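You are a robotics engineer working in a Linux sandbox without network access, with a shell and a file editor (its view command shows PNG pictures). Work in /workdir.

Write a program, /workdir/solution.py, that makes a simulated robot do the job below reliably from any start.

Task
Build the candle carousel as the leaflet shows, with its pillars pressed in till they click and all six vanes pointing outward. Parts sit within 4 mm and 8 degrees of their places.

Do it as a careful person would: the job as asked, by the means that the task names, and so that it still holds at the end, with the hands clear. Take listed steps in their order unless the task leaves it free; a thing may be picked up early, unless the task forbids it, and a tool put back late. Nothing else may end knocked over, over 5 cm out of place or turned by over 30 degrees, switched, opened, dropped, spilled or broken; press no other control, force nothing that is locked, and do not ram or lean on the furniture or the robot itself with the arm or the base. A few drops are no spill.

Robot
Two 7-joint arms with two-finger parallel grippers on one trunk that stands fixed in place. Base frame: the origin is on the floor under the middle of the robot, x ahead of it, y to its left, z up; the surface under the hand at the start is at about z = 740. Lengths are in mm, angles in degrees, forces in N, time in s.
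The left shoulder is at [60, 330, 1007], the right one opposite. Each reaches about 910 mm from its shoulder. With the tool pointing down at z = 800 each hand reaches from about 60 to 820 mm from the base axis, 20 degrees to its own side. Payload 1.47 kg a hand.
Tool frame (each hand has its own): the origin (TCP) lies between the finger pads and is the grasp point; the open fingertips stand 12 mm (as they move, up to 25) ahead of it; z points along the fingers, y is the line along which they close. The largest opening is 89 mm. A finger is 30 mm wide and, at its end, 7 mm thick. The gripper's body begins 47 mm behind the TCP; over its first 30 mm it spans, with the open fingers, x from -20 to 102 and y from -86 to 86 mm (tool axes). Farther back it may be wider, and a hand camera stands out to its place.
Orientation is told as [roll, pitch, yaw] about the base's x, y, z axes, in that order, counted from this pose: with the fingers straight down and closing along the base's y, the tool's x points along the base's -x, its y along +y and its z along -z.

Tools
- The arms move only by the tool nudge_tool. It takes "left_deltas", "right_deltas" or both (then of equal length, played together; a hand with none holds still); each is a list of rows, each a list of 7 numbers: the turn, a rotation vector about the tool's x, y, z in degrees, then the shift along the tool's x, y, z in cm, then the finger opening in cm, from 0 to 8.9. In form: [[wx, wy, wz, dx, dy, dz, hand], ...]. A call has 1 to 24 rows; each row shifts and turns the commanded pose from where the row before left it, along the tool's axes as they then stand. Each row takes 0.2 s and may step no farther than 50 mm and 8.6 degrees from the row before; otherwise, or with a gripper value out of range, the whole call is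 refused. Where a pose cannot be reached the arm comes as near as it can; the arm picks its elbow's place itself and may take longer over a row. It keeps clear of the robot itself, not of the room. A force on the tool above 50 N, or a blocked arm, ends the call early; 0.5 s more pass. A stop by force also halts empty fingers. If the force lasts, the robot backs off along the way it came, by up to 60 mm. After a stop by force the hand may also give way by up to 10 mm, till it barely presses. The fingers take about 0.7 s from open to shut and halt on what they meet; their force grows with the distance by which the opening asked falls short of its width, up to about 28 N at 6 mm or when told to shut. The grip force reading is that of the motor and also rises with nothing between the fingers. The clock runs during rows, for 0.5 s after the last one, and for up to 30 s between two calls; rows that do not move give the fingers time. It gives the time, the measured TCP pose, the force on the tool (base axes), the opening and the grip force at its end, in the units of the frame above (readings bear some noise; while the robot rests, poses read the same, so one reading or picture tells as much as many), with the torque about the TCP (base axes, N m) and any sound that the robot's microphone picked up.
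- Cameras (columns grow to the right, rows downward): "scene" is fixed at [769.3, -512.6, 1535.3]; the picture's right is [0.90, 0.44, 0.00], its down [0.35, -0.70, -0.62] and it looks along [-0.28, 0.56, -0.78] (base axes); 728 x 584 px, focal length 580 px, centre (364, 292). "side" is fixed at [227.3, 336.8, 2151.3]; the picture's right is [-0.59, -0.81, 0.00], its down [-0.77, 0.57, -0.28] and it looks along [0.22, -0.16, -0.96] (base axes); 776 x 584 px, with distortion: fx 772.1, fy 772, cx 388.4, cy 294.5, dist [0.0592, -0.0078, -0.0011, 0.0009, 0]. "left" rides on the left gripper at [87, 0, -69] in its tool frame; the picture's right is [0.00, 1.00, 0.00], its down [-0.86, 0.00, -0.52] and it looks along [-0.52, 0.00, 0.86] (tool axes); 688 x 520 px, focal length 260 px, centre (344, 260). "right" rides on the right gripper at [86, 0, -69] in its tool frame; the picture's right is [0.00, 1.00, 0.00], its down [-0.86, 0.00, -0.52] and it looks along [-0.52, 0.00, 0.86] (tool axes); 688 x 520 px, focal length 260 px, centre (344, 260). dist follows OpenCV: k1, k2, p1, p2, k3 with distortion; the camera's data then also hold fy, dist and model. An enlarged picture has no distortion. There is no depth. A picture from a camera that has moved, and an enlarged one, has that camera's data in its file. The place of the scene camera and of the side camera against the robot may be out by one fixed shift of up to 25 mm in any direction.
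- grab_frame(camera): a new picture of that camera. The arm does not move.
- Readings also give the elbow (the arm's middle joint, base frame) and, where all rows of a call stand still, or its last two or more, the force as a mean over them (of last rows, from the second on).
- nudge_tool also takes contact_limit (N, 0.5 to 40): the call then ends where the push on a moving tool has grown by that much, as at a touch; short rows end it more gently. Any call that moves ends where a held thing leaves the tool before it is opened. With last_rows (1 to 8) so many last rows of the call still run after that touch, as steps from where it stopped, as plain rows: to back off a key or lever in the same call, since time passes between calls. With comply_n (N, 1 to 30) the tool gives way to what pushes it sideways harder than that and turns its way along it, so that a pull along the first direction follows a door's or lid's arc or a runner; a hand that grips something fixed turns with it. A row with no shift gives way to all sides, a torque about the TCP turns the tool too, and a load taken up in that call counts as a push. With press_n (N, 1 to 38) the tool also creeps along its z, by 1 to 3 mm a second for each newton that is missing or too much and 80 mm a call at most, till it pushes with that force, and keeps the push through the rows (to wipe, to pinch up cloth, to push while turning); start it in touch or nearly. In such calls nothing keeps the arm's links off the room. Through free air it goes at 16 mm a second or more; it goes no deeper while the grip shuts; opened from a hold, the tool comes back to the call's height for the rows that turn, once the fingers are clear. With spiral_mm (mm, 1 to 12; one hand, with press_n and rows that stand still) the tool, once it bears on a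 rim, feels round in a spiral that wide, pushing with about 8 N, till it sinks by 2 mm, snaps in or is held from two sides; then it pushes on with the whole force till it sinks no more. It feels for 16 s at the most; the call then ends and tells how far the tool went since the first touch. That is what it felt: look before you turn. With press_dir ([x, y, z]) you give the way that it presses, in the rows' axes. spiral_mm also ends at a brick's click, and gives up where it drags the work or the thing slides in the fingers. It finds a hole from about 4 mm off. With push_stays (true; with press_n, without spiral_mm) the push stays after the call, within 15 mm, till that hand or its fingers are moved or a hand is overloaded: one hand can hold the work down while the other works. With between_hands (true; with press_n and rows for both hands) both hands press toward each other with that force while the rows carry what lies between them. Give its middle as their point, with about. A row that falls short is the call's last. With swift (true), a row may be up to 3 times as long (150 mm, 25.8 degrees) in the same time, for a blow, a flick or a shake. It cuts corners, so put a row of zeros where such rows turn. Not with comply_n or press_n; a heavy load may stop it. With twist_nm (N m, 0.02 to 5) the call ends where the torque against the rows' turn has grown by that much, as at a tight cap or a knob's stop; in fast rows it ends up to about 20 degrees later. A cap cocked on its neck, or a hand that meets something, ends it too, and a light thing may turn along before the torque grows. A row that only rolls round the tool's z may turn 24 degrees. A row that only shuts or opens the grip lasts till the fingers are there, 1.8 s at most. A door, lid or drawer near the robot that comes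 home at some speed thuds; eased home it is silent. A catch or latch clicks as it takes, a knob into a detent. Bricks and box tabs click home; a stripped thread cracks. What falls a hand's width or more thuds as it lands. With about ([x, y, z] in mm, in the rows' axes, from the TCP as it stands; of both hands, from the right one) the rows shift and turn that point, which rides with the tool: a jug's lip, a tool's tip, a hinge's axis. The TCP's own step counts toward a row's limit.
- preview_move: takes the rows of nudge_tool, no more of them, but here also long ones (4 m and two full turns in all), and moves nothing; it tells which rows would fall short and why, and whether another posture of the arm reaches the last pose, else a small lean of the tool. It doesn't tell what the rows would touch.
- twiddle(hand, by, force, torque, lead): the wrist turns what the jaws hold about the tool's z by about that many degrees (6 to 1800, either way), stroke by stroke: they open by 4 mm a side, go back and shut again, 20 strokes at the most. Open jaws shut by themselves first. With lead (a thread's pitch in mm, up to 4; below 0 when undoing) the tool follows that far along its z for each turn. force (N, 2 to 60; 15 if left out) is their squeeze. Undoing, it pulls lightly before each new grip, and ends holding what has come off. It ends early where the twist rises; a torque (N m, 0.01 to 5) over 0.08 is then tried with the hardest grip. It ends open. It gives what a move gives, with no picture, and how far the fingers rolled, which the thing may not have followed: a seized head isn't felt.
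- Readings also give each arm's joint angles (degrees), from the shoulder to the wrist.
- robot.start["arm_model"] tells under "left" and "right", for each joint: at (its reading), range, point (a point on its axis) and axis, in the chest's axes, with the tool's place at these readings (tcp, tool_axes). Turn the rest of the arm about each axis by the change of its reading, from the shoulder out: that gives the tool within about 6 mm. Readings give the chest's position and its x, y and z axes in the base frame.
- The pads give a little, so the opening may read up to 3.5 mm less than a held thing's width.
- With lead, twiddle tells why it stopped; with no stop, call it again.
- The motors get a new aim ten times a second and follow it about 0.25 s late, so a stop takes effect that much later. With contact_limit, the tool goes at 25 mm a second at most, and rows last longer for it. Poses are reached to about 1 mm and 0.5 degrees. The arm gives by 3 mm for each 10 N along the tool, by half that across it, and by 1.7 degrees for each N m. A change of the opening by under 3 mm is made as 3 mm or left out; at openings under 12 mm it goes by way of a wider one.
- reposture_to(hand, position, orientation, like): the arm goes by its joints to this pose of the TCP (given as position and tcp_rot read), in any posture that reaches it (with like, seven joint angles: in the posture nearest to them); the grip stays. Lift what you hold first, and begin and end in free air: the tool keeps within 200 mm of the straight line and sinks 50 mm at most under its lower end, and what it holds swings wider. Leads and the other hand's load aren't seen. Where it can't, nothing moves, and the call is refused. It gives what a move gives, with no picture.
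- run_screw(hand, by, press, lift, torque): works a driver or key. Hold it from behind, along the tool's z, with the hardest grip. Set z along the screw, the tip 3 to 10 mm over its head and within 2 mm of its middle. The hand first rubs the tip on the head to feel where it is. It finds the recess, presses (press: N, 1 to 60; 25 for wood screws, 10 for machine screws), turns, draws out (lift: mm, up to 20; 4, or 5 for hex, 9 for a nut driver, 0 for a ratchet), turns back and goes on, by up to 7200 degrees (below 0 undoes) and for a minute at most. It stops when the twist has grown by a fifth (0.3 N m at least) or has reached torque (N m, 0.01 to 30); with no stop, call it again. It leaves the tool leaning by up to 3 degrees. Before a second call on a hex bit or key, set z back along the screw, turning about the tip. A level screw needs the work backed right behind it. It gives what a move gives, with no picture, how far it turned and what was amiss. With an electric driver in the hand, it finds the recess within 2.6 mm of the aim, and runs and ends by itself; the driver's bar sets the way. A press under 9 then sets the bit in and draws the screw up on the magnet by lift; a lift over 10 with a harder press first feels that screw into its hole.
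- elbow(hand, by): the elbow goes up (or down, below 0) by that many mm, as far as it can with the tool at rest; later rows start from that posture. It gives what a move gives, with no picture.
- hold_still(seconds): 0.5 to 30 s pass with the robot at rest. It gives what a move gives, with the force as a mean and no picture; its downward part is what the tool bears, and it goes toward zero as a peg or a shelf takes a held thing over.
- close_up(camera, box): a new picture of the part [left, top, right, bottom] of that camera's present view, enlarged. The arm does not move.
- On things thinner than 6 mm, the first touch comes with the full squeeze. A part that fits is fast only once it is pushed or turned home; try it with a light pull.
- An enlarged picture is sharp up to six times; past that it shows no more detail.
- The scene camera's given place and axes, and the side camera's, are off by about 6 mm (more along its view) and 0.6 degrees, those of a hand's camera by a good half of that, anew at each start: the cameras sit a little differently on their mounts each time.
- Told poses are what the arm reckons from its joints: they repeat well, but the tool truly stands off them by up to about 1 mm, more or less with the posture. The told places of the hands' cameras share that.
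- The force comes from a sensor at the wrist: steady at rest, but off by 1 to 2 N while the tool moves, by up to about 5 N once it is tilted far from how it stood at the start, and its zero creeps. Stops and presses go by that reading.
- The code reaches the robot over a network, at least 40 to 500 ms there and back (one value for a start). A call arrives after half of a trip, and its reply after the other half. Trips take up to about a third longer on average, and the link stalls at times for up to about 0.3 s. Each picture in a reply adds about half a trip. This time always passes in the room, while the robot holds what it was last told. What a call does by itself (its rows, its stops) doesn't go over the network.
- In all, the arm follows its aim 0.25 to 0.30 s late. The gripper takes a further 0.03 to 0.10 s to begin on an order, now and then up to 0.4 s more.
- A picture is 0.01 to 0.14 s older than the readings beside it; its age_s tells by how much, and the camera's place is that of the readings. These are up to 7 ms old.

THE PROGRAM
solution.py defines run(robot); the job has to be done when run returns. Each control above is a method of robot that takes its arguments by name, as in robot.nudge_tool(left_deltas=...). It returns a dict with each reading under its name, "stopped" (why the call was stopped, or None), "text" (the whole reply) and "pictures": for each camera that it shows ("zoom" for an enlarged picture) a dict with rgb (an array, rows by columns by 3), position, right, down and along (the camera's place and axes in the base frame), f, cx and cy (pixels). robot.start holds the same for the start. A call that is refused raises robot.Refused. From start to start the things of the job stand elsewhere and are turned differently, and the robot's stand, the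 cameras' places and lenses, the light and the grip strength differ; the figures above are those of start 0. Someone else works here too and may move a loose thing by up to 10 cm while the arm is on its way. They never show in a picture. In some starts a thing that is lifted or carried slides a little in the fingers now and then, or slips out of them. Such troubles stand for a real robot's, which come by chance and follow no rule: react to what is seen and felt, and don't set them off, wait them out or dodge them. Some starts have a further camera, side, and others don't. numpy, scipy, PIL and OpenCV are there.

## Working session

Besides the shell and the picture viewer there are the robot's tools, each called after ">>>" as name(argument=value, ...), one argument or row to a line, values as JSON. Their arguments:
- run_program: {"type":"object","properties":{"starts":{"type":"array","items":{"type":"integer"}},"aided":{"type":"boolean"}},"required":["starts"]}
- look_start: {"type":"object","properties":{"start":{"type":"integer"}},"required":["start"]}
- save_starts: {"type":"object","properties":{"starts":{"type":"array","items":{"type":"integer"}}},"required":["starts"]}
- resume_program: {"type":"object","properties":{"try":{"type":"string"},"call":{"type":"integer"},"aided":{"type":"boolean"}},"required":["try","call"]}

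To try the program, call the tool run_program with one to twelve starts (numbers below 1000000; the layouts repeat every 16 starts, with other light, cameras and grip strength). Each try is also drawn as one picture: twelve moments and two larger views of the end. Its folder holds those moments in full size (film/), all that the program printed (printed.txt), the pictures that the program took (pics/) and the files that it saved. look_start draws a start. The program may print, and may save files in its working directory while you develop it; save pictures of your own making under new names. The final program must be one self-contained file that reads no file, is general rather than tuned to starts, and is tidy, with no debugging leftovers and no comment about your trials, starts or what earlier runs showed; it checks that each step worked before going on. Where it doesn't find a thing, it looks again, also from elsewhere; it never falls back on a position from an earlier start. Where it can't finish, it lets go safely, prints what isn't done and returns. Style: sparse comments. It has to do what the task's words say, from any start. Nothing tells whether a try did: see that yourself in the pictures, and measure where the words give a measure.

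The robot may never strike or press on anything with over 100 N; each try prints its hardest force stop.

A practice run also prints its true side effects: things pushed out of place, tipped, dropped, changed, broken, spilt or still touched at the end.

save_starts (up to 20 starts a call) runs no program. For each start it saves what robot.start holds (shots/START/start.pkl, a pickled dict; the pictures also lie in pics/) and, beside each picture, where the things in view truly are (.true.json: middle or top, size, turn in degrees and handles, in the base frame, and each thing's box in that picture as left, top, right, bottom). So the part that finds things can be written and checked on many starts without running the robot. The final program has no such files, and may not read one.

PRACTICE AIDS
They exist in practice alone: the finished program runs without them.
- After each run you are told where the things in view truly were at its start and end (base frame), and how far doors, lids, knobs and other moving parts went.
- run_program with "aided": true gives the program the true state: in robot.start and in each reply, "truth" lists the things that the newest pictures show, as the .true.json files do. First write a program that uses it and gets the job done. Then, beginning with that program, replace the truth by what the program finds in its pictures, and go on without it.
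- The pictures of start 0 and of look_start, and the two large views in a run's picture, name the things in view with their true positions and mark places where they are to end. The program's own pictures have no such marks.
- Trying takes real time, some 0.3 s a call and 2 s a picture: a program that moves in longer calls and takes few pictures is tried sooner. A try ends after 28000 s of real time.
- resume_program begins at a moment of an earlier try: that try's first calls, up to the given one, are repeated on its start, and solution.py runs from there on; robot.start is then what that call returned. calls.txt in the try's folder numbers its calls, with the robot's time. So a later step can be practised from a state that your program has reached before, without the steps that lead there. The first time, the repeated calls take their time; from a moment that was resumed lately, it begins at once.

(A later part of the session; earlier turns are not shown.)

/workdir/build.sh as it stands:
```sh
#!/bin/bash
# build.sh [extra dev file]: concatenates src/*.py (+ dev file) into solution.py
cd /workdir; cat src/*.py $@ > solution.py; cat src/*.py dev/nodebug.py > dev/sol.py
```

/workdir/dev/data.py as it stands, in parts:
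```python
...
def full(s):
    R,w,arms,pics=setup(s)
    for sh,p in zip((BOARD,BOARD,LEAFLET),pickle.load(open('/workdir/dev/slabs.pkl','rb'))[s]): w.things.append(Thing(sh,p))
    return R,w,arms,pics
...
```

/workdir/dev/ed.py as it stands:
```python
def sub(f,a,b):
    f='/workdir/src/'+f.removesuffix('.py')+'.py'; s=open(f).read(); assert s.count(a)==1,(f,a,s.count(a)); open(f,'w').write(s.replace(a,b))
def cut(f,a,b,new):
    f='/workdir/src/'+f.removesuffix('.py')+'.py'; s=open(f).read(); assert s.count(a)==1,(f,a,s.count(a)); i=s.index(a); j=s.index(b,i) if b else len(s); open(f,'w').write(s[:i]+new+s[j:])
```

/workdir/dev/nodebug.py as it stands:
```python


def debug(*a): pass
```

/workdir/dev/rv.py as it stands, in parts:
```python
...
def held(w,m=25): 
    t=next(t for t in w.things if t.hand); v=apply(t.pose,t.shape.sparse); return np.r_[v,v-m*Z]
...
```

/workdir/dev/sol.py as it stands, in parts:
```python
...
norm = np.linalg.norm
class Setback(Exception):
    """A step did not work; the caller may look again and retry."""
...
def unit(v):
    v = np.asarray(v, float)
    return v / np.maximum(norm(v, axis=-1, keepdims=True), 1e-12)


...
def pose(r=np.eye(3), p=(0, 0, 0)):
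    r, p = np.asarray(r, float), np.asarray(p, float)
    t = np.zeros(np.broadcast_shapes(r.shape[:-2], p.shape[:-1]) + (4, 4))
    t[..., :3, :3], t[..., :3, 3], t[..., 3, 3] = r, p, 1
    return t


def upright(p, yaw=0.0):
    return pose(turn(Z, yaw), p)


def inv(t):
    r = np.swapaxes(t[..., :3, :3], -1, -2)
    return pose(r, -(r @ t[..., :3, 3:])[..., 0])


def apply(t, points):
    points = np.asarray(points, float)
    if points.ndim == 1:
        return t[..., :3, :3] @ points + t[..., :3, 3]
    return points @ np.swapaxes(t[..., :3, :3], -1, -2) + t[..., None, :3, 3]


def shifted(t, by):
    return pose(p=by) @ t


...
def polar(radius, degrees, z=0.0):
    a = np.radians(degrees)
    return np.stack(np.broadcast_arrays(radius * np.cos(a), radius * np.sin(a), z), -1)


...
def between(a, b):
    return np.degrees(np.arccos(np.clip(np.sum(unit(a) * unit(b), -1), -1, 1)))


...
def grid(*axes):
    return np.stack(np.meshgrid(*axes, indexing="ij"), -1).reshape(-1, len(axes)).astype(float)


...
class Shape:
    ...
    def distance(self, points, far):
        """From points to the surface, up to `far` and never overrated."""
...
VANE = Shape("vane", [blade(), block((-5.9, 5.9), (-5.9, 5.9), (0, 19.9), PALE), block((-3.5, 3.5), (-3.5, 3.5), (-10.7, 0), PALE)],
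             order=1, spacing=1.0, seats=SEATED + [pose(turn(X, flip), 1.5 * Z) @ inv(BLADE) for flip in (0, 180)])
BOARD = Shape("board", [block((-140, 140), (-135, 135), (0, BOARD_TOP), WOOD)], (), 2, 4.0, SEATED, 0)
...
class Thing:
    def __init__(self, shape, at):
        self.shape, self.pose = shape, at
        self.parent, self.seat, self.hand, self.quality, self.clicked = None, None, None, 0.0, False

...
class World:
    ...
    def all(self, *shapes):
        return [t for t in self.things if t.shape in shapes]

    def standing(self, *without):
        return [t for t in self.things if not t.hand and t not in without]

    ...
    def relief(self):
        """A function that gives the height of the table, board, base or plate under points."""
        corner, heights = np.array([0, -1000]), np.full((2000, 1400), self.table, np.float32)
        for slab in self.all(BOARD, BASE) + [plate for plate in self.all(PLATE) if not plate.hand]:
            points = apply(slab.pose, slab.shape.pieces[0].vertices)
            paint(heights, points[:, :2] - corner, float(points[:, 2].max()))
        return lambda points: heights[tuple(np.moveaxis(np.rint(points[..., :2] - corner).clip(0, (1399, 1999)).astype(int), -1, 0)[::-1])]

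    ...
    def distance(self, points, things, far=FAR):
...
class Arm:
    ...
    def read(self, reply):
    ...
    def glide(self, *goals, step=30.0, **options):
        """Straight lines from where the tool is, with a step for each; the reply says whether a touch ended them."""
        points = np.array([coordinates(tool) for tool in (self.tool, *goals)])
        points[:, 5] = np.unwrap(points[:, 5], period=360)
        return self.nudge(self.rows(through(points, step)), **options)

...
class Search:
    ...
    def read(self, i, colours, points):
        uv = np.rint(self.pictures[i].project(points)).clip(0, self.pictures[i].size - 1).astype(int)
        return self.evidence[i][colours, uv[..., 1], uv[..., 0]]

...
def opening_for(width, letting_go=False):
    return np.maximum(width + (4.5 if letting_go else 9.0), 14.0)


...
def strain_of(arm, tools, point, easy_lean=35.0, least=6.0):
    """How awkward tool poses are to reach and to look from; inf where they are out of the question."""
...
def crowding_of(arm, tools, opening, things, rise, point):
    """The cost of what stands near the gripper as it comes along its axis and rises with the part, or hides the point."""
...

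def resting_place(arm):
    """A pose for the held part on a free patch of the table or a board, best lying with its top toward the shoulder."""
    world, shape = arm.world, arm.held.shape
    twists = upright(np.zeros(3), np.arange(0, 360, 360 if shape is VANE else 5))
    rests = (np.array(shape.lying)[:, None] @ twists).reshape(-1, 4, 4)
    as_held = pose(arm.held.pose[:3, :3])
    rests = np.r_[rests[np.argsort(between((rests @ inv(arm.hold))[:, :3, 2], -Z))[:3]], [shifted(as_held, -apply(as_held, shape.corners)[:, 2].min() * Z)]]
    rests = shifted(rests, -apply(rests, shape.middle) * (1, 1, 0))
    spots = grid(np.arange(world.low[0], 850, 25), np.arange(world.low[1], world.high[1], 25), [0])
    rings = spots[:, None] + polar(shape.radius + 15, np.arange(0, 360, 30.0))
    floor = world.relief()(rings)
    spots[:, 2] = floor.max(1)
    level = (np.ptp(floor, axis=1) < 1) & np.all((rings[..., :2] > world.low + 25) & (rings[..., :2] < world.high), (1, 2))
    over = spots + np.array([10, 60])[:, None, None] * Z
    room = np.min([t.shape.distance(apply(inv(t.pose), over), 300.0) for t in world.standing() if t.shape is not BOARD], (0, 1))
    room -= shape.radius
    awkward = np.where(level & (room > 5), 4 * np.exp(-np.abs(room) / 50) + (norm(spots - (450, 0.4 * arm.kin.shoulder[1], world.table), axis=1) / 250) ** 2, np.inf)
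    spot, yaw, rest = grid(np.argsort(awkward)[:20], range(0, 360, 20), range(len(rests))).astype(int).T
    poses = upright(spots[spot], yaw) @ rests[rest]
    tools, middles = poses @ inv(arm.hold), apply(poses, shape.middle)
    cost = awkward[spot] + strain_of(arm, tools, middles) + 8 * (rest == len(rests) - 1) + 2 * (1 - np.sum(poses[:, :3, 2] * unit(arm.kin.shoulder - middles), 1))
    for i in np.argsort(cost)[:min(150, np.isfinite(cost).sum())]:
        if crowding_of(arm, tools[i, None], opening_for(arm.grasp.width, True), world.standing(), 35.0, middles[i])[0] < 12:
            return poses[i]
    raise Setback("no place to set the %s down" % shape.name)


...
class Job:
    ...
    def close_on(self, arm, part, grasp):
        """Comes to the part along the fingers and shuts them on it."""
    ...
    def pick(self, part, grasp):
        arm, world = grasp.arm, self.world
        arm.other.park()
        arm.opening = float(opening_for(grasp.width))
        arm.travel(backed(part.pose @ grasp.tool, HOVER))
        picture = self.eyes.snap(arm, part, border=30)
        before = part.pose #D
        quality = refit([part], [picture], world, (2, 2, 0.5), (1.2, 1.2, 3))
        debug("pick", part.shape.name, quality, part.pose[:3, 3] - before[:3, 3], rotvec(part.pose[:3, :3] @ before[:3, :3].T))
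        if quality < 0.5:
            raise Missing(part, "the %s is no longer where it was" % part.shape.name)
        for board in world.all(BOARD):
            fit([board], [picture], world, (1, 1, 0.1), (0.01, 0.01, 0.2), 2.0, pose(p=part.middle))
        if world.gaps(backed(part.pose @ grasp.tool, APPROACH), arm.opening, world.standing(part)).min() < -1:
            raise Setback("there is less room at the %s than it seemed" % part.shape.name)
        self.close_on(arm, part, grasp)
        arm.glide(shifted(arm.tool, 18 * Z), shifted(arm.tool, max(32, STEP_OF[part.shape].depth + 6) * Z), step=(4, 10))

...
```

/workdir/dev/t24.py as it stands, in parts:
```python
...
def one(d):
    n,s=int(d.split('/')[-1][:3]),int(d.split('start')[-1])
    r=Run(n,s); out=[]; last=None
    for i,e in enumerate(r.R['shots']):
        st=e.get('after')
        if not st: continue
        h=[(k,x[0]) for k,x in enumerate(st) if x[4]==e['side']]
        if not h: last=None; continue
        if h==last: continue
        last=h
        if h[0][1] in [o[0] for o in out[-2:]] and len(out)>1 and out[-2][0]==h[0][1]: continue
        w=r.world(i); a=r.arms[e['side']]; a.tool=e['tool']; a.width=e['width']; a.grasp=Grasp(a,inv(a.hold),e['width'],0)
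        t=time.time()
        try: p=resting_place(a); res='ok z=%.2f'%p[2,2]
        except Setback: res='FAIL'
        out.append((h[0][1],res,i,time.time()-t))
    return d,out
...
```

```bash
cd /workdir && grep -l "set down" runs/0*/debug.txt | grep -v 021_ ; grep -h "!! Setback" runs/01[5-9]*/debug.txt runs/020*/debug.txt | sed 's/.*Setback: //' | sort | uniq -c | sort -rn; cat src/30_kin.py src/50_arm.py
```

```text
runs/017_start12/debug.txt
runs/017_start4/debug.txt
runs/017_start9/debug.txt
runs/018_start18/debug.txt
runs/019_start20/debug.txt
runs/019_start25/debug.txt
runs/020_start28/debug.txt
      9 no way to grasp a vane as it seems to lie
      9 no way to grasp a hub as it seems to lie
      6 the toadstool has to be grasped in another way
      5 no way to grasp a top plate
      2 the toadstool is no longer where it was
      1 the vane is no longer where it was
      1 the vane has to be grasped in another way
      1 the toadstool did not go in
      1 the hub slipped out of the fingers
      1 a vane is not in its place
      1 a vane does not sit well


# ---------------------------------------------------------------- the gripper and the arm's kinematics

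EYE = np.array([87.0, 0, -69])
WIDE_OPEN = 88.0


def tip(opening):
    """How far the fingertips stand ahead of the TCP."""
    return np.sqrt(55 ** 2 - ((opening - 18) / 2) ** 2) - 30


def gripper_boxes(opening):
    """Boxes (x, y and z ranges) that cover the half of the gripper with y > 0; the first is the finger's pad."""
    h, t = opening / 2, tip(opening)
    return np.array([
        [-15.4, 15.4, h, h + 7.2, t - 40, t], [-12, 12, h + 1, h + 10, t - 40, t - 3],
        [-8.5, 8.5, h + 1, h + 13.5, t - 40, t - 6.5], [-14, 14, min(h + 2, 30), h + 19, -50, t - 36],
        [-7.5, 7.5, h + 10, h + 33, -50, t - 45], [-7.5, 7.5, h + 10, 55 + 0.75 * h, -70 - 0.4 * h, t - 54],
        [-25, 25, 0, 52, -62, -47], [-30, 30, 0, 52, -95, -62], [-38, 38, 0, 52, -190, -95],
        [-60, -30, 0, 20, -122, -79], [73, 111, 0, 15, -100, -62], [35, 85, 0, 6, -126, -85],
    ]).reshape(-1, 3, 2)


def box_distance(boxes, points):
    """From points in the tool's frame to the nearest of the mirrored boxes; below 0 inside."""
    x, y, z = (np.float32(c) for c in (points[..., 0], np.abs(points[..., 1]), points[..., 2]))
    best = np.full(x.shape, 1e4, np.float32)
    for (x0, x1), (y0, y1), (z0, z1) in np.float32(boxes):
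        dx, dz = np.maximum(x0 - x, x - x1), np.maximum(z0 - z, z - z1)
        dy = np.maximum(y0 - y, y - y1) if y0 else y - y1
        deep = np.maximum(np.maximum(dx, dy), dz)
        away = np.sqrt(np.maximum(dx, 0) ** 2 + np.maximum(dy, 0) ** 2 + np.maximum(dz, 0) ** 2)
        best = np.minimum(best, np.where(deep < 0, deep, away))
    return best


def gripper_points(opening, dense=False):
    """The corners of the boxes, or points all over them."""
    counts = [(9, 3, 11)] + [(5, 3, 9)] * 2 + [(4, 4, 4)] * 9 if dense else [(2, 2, 2)] * 12
    points = np.concatenate([grid(*(np.linspace(*span, k) for span, k in zip(box, n))) for box, n in zip(gripper_boxes(opening), counts)])
    return np.concatenate([points, points * (1, -1, 1)])


def two_turns(w1, w2, a, b, branch):
    """Angles such that turn(w1) @ turn(w2) @ a = b."""
    c, n = w1 @ w2, np.cross(w1, w2)
    p, q = (c * (a @ w2) - b @ w1) / (c * c - 1), (c * (b @ w1) - a @ w2) / (c * c - 1)
    rest = (np.sum(a * a, -1) - p ** 2 - q ** 2 - 2 * p * q * c) / (n @ n)
    middle = p[..., None] * w1 + q[..., None] * w2 + branch * np.sqrt(np.maximum(rest, 0))[..., None] * n
    return angle_about(w1, middle, b), angle_about(w2, a, middle), rest >= 0


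class Kinematics:
    """Closed-form postures of one arm, one for each angle of its last joint."""
    LAST = np.arange(-168.0, 169.0, 8.0)

    def __init__(self, model, chest, chest_axes):
        axes = np.array(chest_axes, float).T
        self.at = np.array(model["at"], float)
        self.low, self.high = np.array(model["range"], float).T
        self.points, self.axes = np.array(model["point"]) @ axes.T + chest, unit(np.array(model["axis"]) @ axes.T)
        self.tool = pose(spin(rotvec(axes @ np.array(model["tool_axes"]).T)), axes @ model["tcp"] + chest)
        self.shoulder = self.points[0]
        self.branch = min((1, -1), key=lambda b: norm(self.solve(self.tool, self.at[6], b)[0] - self.at[3:]))

    def solve(self, tool, last, branch):
        """Joints 4 to 7, the elbow, the wrist and the reach to spare."""
        s, e, w = self.points[[0, 3, 5]]
        moved = tool @ inv(self.tool)
        hand = moved[..., :3, :3] @ turn(self.axes[6], self.at[6] - last)
        wrist = apply(moved, self.points[6]) + hand @ (w - self.points[6])
        upper, fore, span = norm(s - e), norm(w - e), norm(wrist - s, axis=-1)
        now = angle_about(self.axes[3], s - e, w - e)
        t4 = np.sign(now) * np.degrees(np.arccos(((upper ** 2 + fore ** 2 - span ** 2) / (2 * upper * fore)).clip(-1, 1))) - now
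        r4 = turn(self.axes[3], t4)
        t5, t6, found = two_turns(self.axes[4], self.axes[5], ((s - wrist)[..., None, :] @ hand)[..., 0, :], (s - e) @ r4 + e - w, branch)
        r3 = hand @ np.swapaxes(r4 @ turn(self.axes[4], t5) @ turn(self.axes[5], t6), -1, -2)
        middle = (self.low + self.high)[3:] / 2
        q = wrapped(np.stack([t4, t5, t6, last - self.at[6] + 0 * t4], -1) + self.at[3:] - middle) + middle
        return q, r3 @ (e - s) + s, wrist, np.where(found, upper + fore - span, -100)

    def swivel(self, elbow, wrist):
        return np.abs(angle_about(unit(wrist - self.shoulder), Z, elbow - self.shoulder))

    def best(self, tools, least=6.0):
        """The easiest posture for each pose: its strain (inf if there is none), joints 4 to 7, elbow and wrist."""
        q, elbow, wrist, spare = self.solve(tools[:, None], self.LAST, self.branch)
        swivel, room = self.swivel(elbow, wrist), np.minimum(q - self.low[3:], self.high[3:] - q).min(-1)
        strain = (swivel / 20) ** 2 + (np.maximum(0, 50 - spare) / 22) ** 2 + (np.maximum(0, 35 - room) / 15) ** 2
        strain = np.where((spare > least) & (room > 10) & (swivel < 35), strain + np.clip((30 - q[..., 2]) / 25, 0, 2), np.inf)
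        return [a[np.arange(len(tools)), strain.argmin(-1)] for a in (strain, q, elbow, wrist)]

    def natural(self, tool):
        _, q, _, wrist = self.best(tool[None])
        return np.r_[-heading(wrist[0] - self.shoulder), 0, 0, q[0]]

    def forward(self, q):
        """The tool's pose, and a point and the direction of each joint's axis."""
        t, points, axes = np.eye(4) + np.zeros(q.shape[:-1] + (1, 1)), [], []
        for i, (point, axis) in enumerate(zip(self.points, self.axes)):
            points.append(apply(t, point))
            axes.append(t[..., :3, :3] @ axis)
            r = turn(axis, q[..., i] - self.at[i])
            t = t @ pose(r, point - r @ point)
        return t @ self.tool, np.stack(points, -2), np.stack(axes, -2)

    def track(self, ways, joints):
        """The joints along ways of equal length, moved as little as can be, and how far the tool strays."""
        q, passed, stray = np.tile(joints, (len(ways), 1)), [], np.zeros(len(ways))
        for goal in np.swapaxes(ways, 0, 1):
            for _ in range(2):
                tool, points, axes = self.forward(q)
                rates = np.concatenate([np.cross(axes, tool[:, None, :3, 3] - points) / 300, axes], -1)
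                error = np.c_[(goal - tool)[:, :3, 3] / 300, np.cross(tool[:, :3, :3], goal[:, :3, :3], axis=1).sum(-1) / 2]
                ease = np.radians(0.25 * (np.maximum(0, 30 - q + self.low) - np.maximum(0, 30 + q - self.high)))
                wanted = error - np.einsum("njk,nj->nk", rates, ease)
                step = rates @ np.linalg.solve(np.swapaxes(rates, 1, 2) @ rates + 1e-4 * np.eye(6), wanted[..., None])
                q = np.clip(q + np.degrees(step[..., 0] + ease).clip(-40, 40), self.low, self.high)
            passed.append(q)
            stray = np.maximum(stray, 300 * norm(error, axis=1))
        return np.stack(passed, 1), stray


# ---------------------------------------------------------------- moving an arm

class Arm:
    def __init__(self, robot, side, world):
        self.robot, self.side, self.world = robot, side, world
        self.kin = Kinematics(robot.start["arm_model"][side], robot.start["chest position"], robot.start["chest axes"])
        self.lens, self.tint = np.eye(4), None
        self.other, self.held, self.grasp, self.hold, self.clicks = None, None, None, None, 0
        self.read(robot.start)
        self.opening = min(self.width, WIDE_OPEN)
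        self.troubles, self.rng = [], np.random.default_rng(0)

    @property
    def home(self):
        left = [min(self.world.low[0] + 300, 620), self.world.high[1] - 170, 1110, 0, -12, 100]
        return tool_pose(left if self.side == "left" else [360, -600, 1110, 0, -8, -100])

    def read(self, reply):
        self.tool = pose(Rotation.from_euler("xyz", reply[self.side + "_tcp_rot"], degrees=True).as_matrix() @ DOWN,
                         reply[self.side + "_position"])
        self.width, self.joints = reply[self.side + "_grip_width"], np.array(reply[self.side + "_joint angles"])
        self.force = np.array(reply[self.side + "_force"])
        self.clicks += any(word in str(reply.get("heard")) for word in ("snap", "click"))
        if self.held:
            self.held.pose = self.tool @ self.hold
        return reply

    def rows(self, way):
        steps = inv(way[:-1]) @ way[1:]
        return np.c_[rotvec(steps[:, :3, :3]), steps[:, :3, 3] / 10, np.full(len(steps), self.opening / 10)].tolist()

    def nudge(self, rows, **options):
        for i in range(0, len(rows), 24):
            reply = self.read(self.robot.nudge_tool(**{self.side + "_deltas": rows[i:i + 24]}, **options))
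            self.check_grip(reply)
            if reply["stopped"] or any("out of reach" in key for key in reply):
                break
        return reply

    def check_grip(self, reply):
        if self.held and self.opening == 0 and ("left the tool" in (reply["stopped"] or "") or self.width < 0.4 * self.grasp.width):
            lost, self.held.hand, self.held = self.held, None, None
            raise Missing(lost, "the %s slipped out of the fingers" % lost.shape.name)

    def settle(self):
        self.check_grip(self.read(self.robot.hold_still(seconds=0.5)))

    def fingers(self, opening):
        self.opening = float(np.clip(opening, 0, WIDE_OPEN))
        return self.nudge(self.rows(np.array([self.tool] * 2)))

    def glide(self, *goals, step=30.0, **options):
        """Straight lines from where the tool is, with a step for each; the reply says whether a touch ended them."""
        points = np.array([coordinates(tool) for tool in (self.tool, *goals)])
        points[:, 5] = np.unwrap(points[:, 5], period=360)
        return self.nudge(self.rows(through(points, step)), **options)

    def balls(self, tools):
        """The centres of a row of balls from the fingers to the shoulder."""
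        _, _, elbow, wrist = self.kin.best(tools)
        return np.stack([backed(tools, d)[:, :3, 3] for d in (5, 110, 215, 275)] + [wrist + (elbow - wrist) * s for s in (0, 0.3, 0.6, 1)]
                        + [elbow + (self.kin.shoulder - elbow) * s for s in (0.33, 0.67, 1)], 1)

    def link_gaps(self, tools, things, other, hands_meet=False):
        """The least gap of wrist and forearm from the things, and of the arm from the other, whose tool is at `other`."""
        mine, theirs = self.balls(tools), self.other.balls(other[None])[0]
        radii = np.array([-200 if hands_meet else 40] + [75] * 10)
        gap = (self.world.distance(mine[:, 2:7], things, 130) - (48, 52, 65, 65, 65)).min(1)
        return np.minimum(gap, (norm(mine[:, :, None] - theirs, axis=-1) - radii - radii[:, None]).min((1, 2)))

    def margins(self, way, opening=None):
        world, things = self.world, [t for t in self.world.things if t is not self.held]
        gap = np.minimum(world.gaps(way, opening or self.opening or self.width, things), self.link_gaps(way, things, self.other.tool))
        if self.held:
            gap = np.minimum(gap, world.distance(apply(way @ self.hold, self.held.shape.sparse), things).min(1))
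        return gap

    def way_out(self, tool):
        """The best straight shift from a tight place to one with room all round."""
        if self.margins(tool[None])[0] > 18:
            return np.zeros(3)
        slanted = unit(polar(np.repeat((0.25, 0.6, 1.5), 8), np.arange(24) * 45.0, 1))
        shifts = np.r_[[Z, -tool[:3, 2]], slanted][:, None] * np.array([4, 9, 15, 22, 30, 39, 49, 60, 72, 85, 100, 116, 134])[:, None]
        tools = shifted(tool, shifts.reshape(-1, 3))
        gaps = np.where(np.isfinite(self.kin.best(tools)[0]), self.margins(tools), -20).reshape(shifts.shape[:2])
        cost = np.cumsum(0.3 + 20 * np.exp(-gaps / 2), 1) + np.maximum(21 - gaps, 0) * 1.5 + 1 - unit(shifts)[..., 2]
        return shifts.reshape(-1, 3)[cost.argmin()]

    def plain_vias(self, a, b):
        for lift, s, t, upright_turn in grid((-1, 0, 30, 65, 105, 150, 200), (0, 0.3), (0, 0.3), (0, 1)):
            via = np.array([a + (b - a) * s, b + (a - b) * t])
            if lift >= 0:
                via[:, 2] = max(a[2], b[2]) + lift
            if upright_turn:
                via[:, 3:] = (*a[3:5] * 0.3, a[5]), (*b[3:5] * 0.3, b[5])
            if lift >= 0 or s == t == 0:
                yield via, 0.5 * lift - s - t + upright_turn * (2 + norm(a[3:5]) + norm(b[3:5]))

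    def random_vias(self, a, b):
        """Ways round things, with the tool leaning away from the shoulder to reach farther."""
        for _ in range(250):
            via = a + (b - a) * (self.rng.random((2, 1)) * 0.5 + [[0], [0.5]])
            detour = self.rng.normal(size=(2, 6)) * (70, 70, 35, 8, 8, 25) * self.rng.random() + self.rng.uniform(0, 170) * np.eye(6)[2]
            detour[:, 3:5] += np.cross(unit(via[:, :3] - self.kin.shoulder), Z)[:, :2] * self.rng.uniform(0, 25)
            yield via + detour, 0.2 * np.abs(detour).sum()

    def ways(self, goal, vias):
        """The ways that the arm can follow, as lists of coordinates, the short, low and easy ones first."""
        start, options, costs = coordinates(self.tool), [], []
        a, into = start + np.r_[self.way_out(self.tool), 0, 0, 0], np.r_[self.way_out(goal), 0, 0, 0]
        for extra in (0, 360, -360):
            b = coordinates(goal) + into
            b[5] = a[5] + wrapped(b[5] - a[5]) + extra
            for via, cost in vias(a, b) if abs(b[5] - a[5]) < 380 else ():
                options.append([start, a, *via, b, b - into])
                costs.append(abs(b[5] - a[5]) + cost)
        n = 30 + int(apart(self.tool, goal)[0] / 25)
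        q, stray = self.kin.track(np.array([resampled(through(points, 14), n) for points in options]), self.joints)
        points = self.kin.forward(q[:, -1])[1]
        room, bend = np.minimum(q - self.kin.low, self.kin.high - q).min(-1), q[..., 3]
        stretch = np.minimum(np.minimum(bend[:, 0], bend[:, -1]), 58) - bend.min(1)
        costs += 4 * np.maximum(0, self.kin.swivel(points[:, 3], points[:, 5]) - 25) + 6 * np.maximum(0, 20 - room[:, -1])
        costs += 3 * np.maximum(0, np.abs(q[:, -1, 4]) - 80) + 12 * np.maximum(stretch, 0)
        return [options[i] for i in np.argsort(costs) if stray[i] < 20 and room[i].min() > min(3, room[i, 0] - 1)]

    def free(self, points, margin):
        """Whether the way keeps the margin, which it may give up near its two ends."""
        way = through(points, 15.0)
        if self.margins(way[1::4] if len(way) > 8 else way).min() < min(margin, self.margins(way[[0, -1]]).min()) - 1.5:
            return False
        gap = self.margins(way)
        gone = np.r_[0, np.cumsum(np.add(*apart(way[:-1], way[1:])))]
        return np.all(gap >= np.minimum(margin, np.minimum(gap[0] + 0.1 * gone, gap[-1] + 0.1 * (gone[-1] - gone)) - 1.5))

    def route(self, goal):
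        fast = 36.0 if self.held else 46.0
        for vias in (self.plain_vias, self.random_vias):
            options, refused = self.ways(goal, vias)[:160], []
            for margin in (20, 10):
                for i, points in enumerate(options):
                    if len(refused) < 4 and i not in refused and self.free(points[1:-1], margin):
                        way = through(points, (12, fast, fast, fast, 10))
                        if not any("fall short" in key for key in self.robot.preview_move(**{self.side + "_deltas": self.rows(thinned(way, 25))})):
                            return way
                        refused.append(i)
        return None

    def raise_elbow(self):
        points = self.kin.forward(self.joints)[1]
        strain, _, elbow, _ = self.kin.best(self.tool[None])
        if np.isfinite(strain[0]) and self.kin.swivel(points[3], points[5]) > 14 and elbow[0, 2] > points[3, 2] + 3:
            self.check_grip(self.read(self.robot.elbow(hand=self.side, by=float(elbow[0, 2] - points[3, 2] + 3))))

    def follow(self, way):
        """Plays the way, with a pause to raise the elbow wherever it would swing out to the wall."""
        rows = self.rows(way)
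        while rows:
            elbows = self.kin.forward(self.kin.track(way[None, -len(rows):], self.joints)[0][0])[1][:, 3]
            close = self.world.from_wall(elbows) < 140
            n = max(2, close.argmax()) if close.any() else 24
            reply, rows = self.nudge(rows[:n]), rows[n:]
            if reply["stopped"]:
                raise Setback("the %s hand was stopped: %s" % (self.side, reply["stopped"]))
            if any("out of reach" in key for key in reply):
                return
            if close.any():
                self.raise_elbow()

    def unwind(self, yaw):
        """Goes by the joints to the natural posture, high over this hand's side of the table."""
        place, here = np.array([max(self.world.low[0] + 70, 430), 170 * np.sign(self.home[1, 3]), 1060]), coordinates(self.tool)
        for lean, extra in grid((0, 1), (0, 60, -60)):
            way = self.route(tool_pose(np.r_[place, here[3:5] * lean, here[5] + extra]))
            if way is not None:
                self.follow(way)
                break
        for extra in (0, 45, -45, 90, -90, 180) if self.tool[2, 3] > 1000 else ():
            goal = tool_pose(np.r_[place, 0, 0, yaw + extra])
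            if self.kin.best(goal[None])[0][0] < 1.5:
                try:
                    return self.check_grip(self.read(self.robot.reposture_to(
                        hand=self.side, position=place.tolist(), like=self.kin.natural(goal).tolist(),
                        orientation=Rotation.from_matrix(goal[:3, :3] @ DOWN).as_euler("xyz", degrees=True).tolist())))
                except self.robot.Refused:
                    continue

    def travel(self, goal):
        unwound = False
        for _ in range(4):
            self.raise_elbow()
            twisted = abs(self.joints[4]) > 110 and self.joints[5] < 0 and not self.held and not unwound
            way = None if twisted else self.route(goal)
            if way is not None:
                self.follow(way)
                if max(apart(self.tool, goal)) < 4:
                    return
                debug("short", self.side, self.joints.round(), coordinates(self.tool).round(), coordinates(goal).round())
            elif not unwound:
                debug("unwind", self.side, self.joints.round(), coordinates(self.tool).round(), coordinates(goal).round())
                self.unwind(coordinates(goal)[5])
                unwound = True
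            else:
                break
        self.troubles.append(goal)
        raise Setback("no free way for the %s hand" % self.side)

    def park(self):
        if max(apart(self.tool, self.home)) > 12:
            self.travel(self.home)
```

```bash
cd /workdir/dev && python3 - <<'EOF'
from ed import *
cut('80_grasps','def resting_place(arm):',None,'''def free_spots(arm, radius, count):
    """Level patches of the table or a board within the arm's reach, and how awkward each is."""
    world = arm.world
    spots = grid(np.arange(world.low[0], 850, 25), np.arange(world.low[1], world.high[1], 25), [0])
    rings = spots[:, None] + polar(radius + 15, np.arange(0, 360, 30.0))
    floor = world.relief()(rings)
    spots[:, 2] = floor.max(1)
    level = (np.ptp(floor, axis=1) < 1) & np.all((rings[..., :2] > world.low + 25) & (rings[..., :2] < world.high), (1, 2))
    over = spots + np.array([10, 60])[:, None, None] * Z
    room = np.min([t.shape.distance(apply(inv(t.pose), over), 300.0) for t in world.standing() if t.shape is not BOARD], (0, 1)) - radius
    awkward = 4 * np.exp(-np.abs(room) / 50) + (norm(spots - (450, 0.4 * arm.kin.shoulder[1], world.table), axis=1) / 250) ** 2
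    usable = np.flatnonzero(level & (room > 5) & (norm(spots - arm.kin.shoulder, axis=1) < 790))
    best = usable[np.argsort(awkward[usable])[:count]]
    return spots[best], awkward[best]


def resting_place(arm):
    """A pose for the held part, best lying on a free patch with its top toward the shoulder, else back where it was taken."""
    part, shape = arm.held, arm.held.shape
    twists = upright(np.zeros(3), np.arange(0, 360, 360 if shape is VANE else 5))
    rests = (np.array(shape.lying)[:, None] @ twists).reshape(-1, 4, 4)
    as_held = pose(part.pose[:3, :3])
    as_held = shifted(as_held, -apply(as_held, shape.corners)[:, 2].min() * Z)
    rests = np.r_[rests[np.argsort(between((rests @ inv(arm.hold))[:, :3, 2], -Z))[:3]], [as_held]]
    rests = shifted(rests, -apply(rests, shape.middle) * (1, 1, 0))
    spots, awkward = free_spots(arm, shape.radius, 20)
    spot, yaw, rest = grid(range(len(spots)), range(0, 360, 20), range(len(rests))).astype(int).T
    back = part.origin @ upright(np.zeros(3), np.arange(0, 360, 360 / (shape.order or 18)))
    poses = np.r_[upright(spots[spot], yaw) @ rests[rest], back]
    tools, middles = poses @ inv(arm.hold), apply(poses, shape.middle)
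    cost = np.r_[awkward[spot] + 8 * (rest == len(rests) - 1), np.full(len(back), 16.0)] + strain_of(arm, tools, middles)
    cost += 2 * (1 - np.sum(poses[:, :3, 2] * unit(arm.kin.shoulder - middles), 1))
    for i in np.r_[np.argsort(cost)[:150], np.arange(len(spot), len(poses))]:
        opening = opening_for(arm.grasp.width, True)
        if np.isfinite(cost[i]) and crowding_of(arm, tools[i, None], opening, arm.world.standing(), 35.0, middles[i])[0] < 12:
            return poses[i]
    raise Setback("no place to set the %s down" % shape.name)
''')
sub('40_world','''        self.shape, self.pose = shape, at
''','''        self.shape, self.pose, self.origin = shape, at, at
''')
sub('90_job','''        self.close_on(arm, part, grasp)
        arm.glide(shifted(arm.tool, 18 * Z)''','''        part.origin = part.pose
        self.close_on(arm, part, grasp)
        arm.glide(shifted(arm.tool, 18 * Z)''')
EOF
python3 - <<'EOF'
s=open('/workdir/dev/t24.py').read()
s=s.replace("        t=time.time()\n","""        k=h[0][0]; prev=[x for x in r.R['shots'][:i] if x.get('after') and len(x['after'])>k and x['after'][k][0]==h[0][1] and not x['after'][k][4]]
        a.held.origin=prev[-1]['after'][k][1]
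        t=time.time()
""").replace("res='ok z=%.2f'%p[2,2]","res=('bk' if norm(p[:3,3]-a.held.origin[:3,3])<.01 else 'ok' if p[2,2]<.97 or h[0][1] in('hub','top plate') else 'up')")
open('/workdir/dev/t24.py','w').write(s)
EOF
cd /workdir && ./build.sh dev/rec.py && cd dev && export OPENBLAS_NUM_THREADS=1 && python3 t24.py '02[01]*' | tail -13
```

```text
/020_start16 turn:bk@19 toad:ok@23 toad:up@27 pill:up@35 pill:up@39 top :ok@58 cand:up@61 cand:up@65 hub:ok@78 vane:ok@82 vane:ok@86 max t 0.1
/020_start26 turn:bk@19 toad:up@23 toad:up@27 pill:up@35 pill:up@39 top :ok@58 cand:up@61 cand:up@65 hub:ok@77 vane:ok@80 vane:ok@84 max t 0.1
/020_start27 turn:bk@19 toad:up@26 toad:up@30 pill:up@39 pill:up@41 top :bk@64 cand:up@67 cand:up@71 hub:ok@83 vane:ok@86 vane:ok@88 max t 0.1
/020_start28 turn:ok@19 toad:ok@24 toad:up@26 pill:up@38 pill:up@42 top :bk@61 cand:up@64 cand:up@68 hub:ok@80 vane:ok@83 vane:ok@85 max t 0.1
/020_start29 turn:bk@19 toad:up@23 toad:up@27 pill:bk@35 pill:bk@39 top :bk@58 cand:up@61 cand:up@65 hub:ok@77 vane:ok@80 vane:ok@84 max t 0.1
/020_start30 turn:bk@19 toad:ok@23 toad:up@27 pill:up@35 pill:up@39 top :bk@58 cand:up@61 cand:up@65 hub:ok@77 vane:ok@80 vane:ok@84 max t 0.1
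/021_start33 turn:ok@25 toad:ok@29 toad:up@31 pill:ok@46 pill:up@48 top :ok@77 cand:up@80 cand:up@84 hub:ok@99 vane:ok@102 vane:ok@106 max t 0.1
/021_start35 turn:bk@19 toad:ok@23 toad:up@27 pill:bk@35 pill:bk@39 top :bk@58 cand:up@64 cand:up@71 hub:ok@89 vane:ok@92 vane:ok@96 max t 0.1
/021_start38 turn:ok@25 turn:ok@27 toad:up@31 toad:up@35 pill:up@46 pill:up@56 top :bk@75 cand:up@81 cand:up@83 hub:ok@104 vane:ok@107 vane:ok@110 max t 0.1
/021_start40 turn:ok@22 toad:up@26 toad:up@30 pill:up@44 pill:up@51 top :ok@70 cand:up@76 cand:up@83 hub:ok@101 vane:ok@104 vane:ok@106 max t 0.1
/021_start42 turn:bk@25 toad:up@29 toad:up@33 pill:up@41 pill:up@48 top :ok@75 cand:up@81 cand:up@88 hub:ok@103 vane:ok@106 vane:ok@110 max t 0.1
/021_start45 turn:bk@19 toad:up@23 toad:up@27 pill:bk@38 pill:bk@42 top :bk@61 cand:up@67 cand:up@69 hub:ok@93 vane:ok@96 vane:ok@100 max t 0.1
[(('candle', 'up'), 24), (('hub', 'ok'), 12), (('pillar', 'bk'), 6), (('pillar', 'ok'), 1), (('pillar', 'up'), 17), (('toadstool', 'ok'), 5), (('toadstool', 'up'), 19), (('top plate', 'bk'), 7), (('top plate', 'ok'), 5), (('turntable', 'bk'), 8), (('turntable', 'ok'), 5), (('vane', 'ok'), 24)]
```

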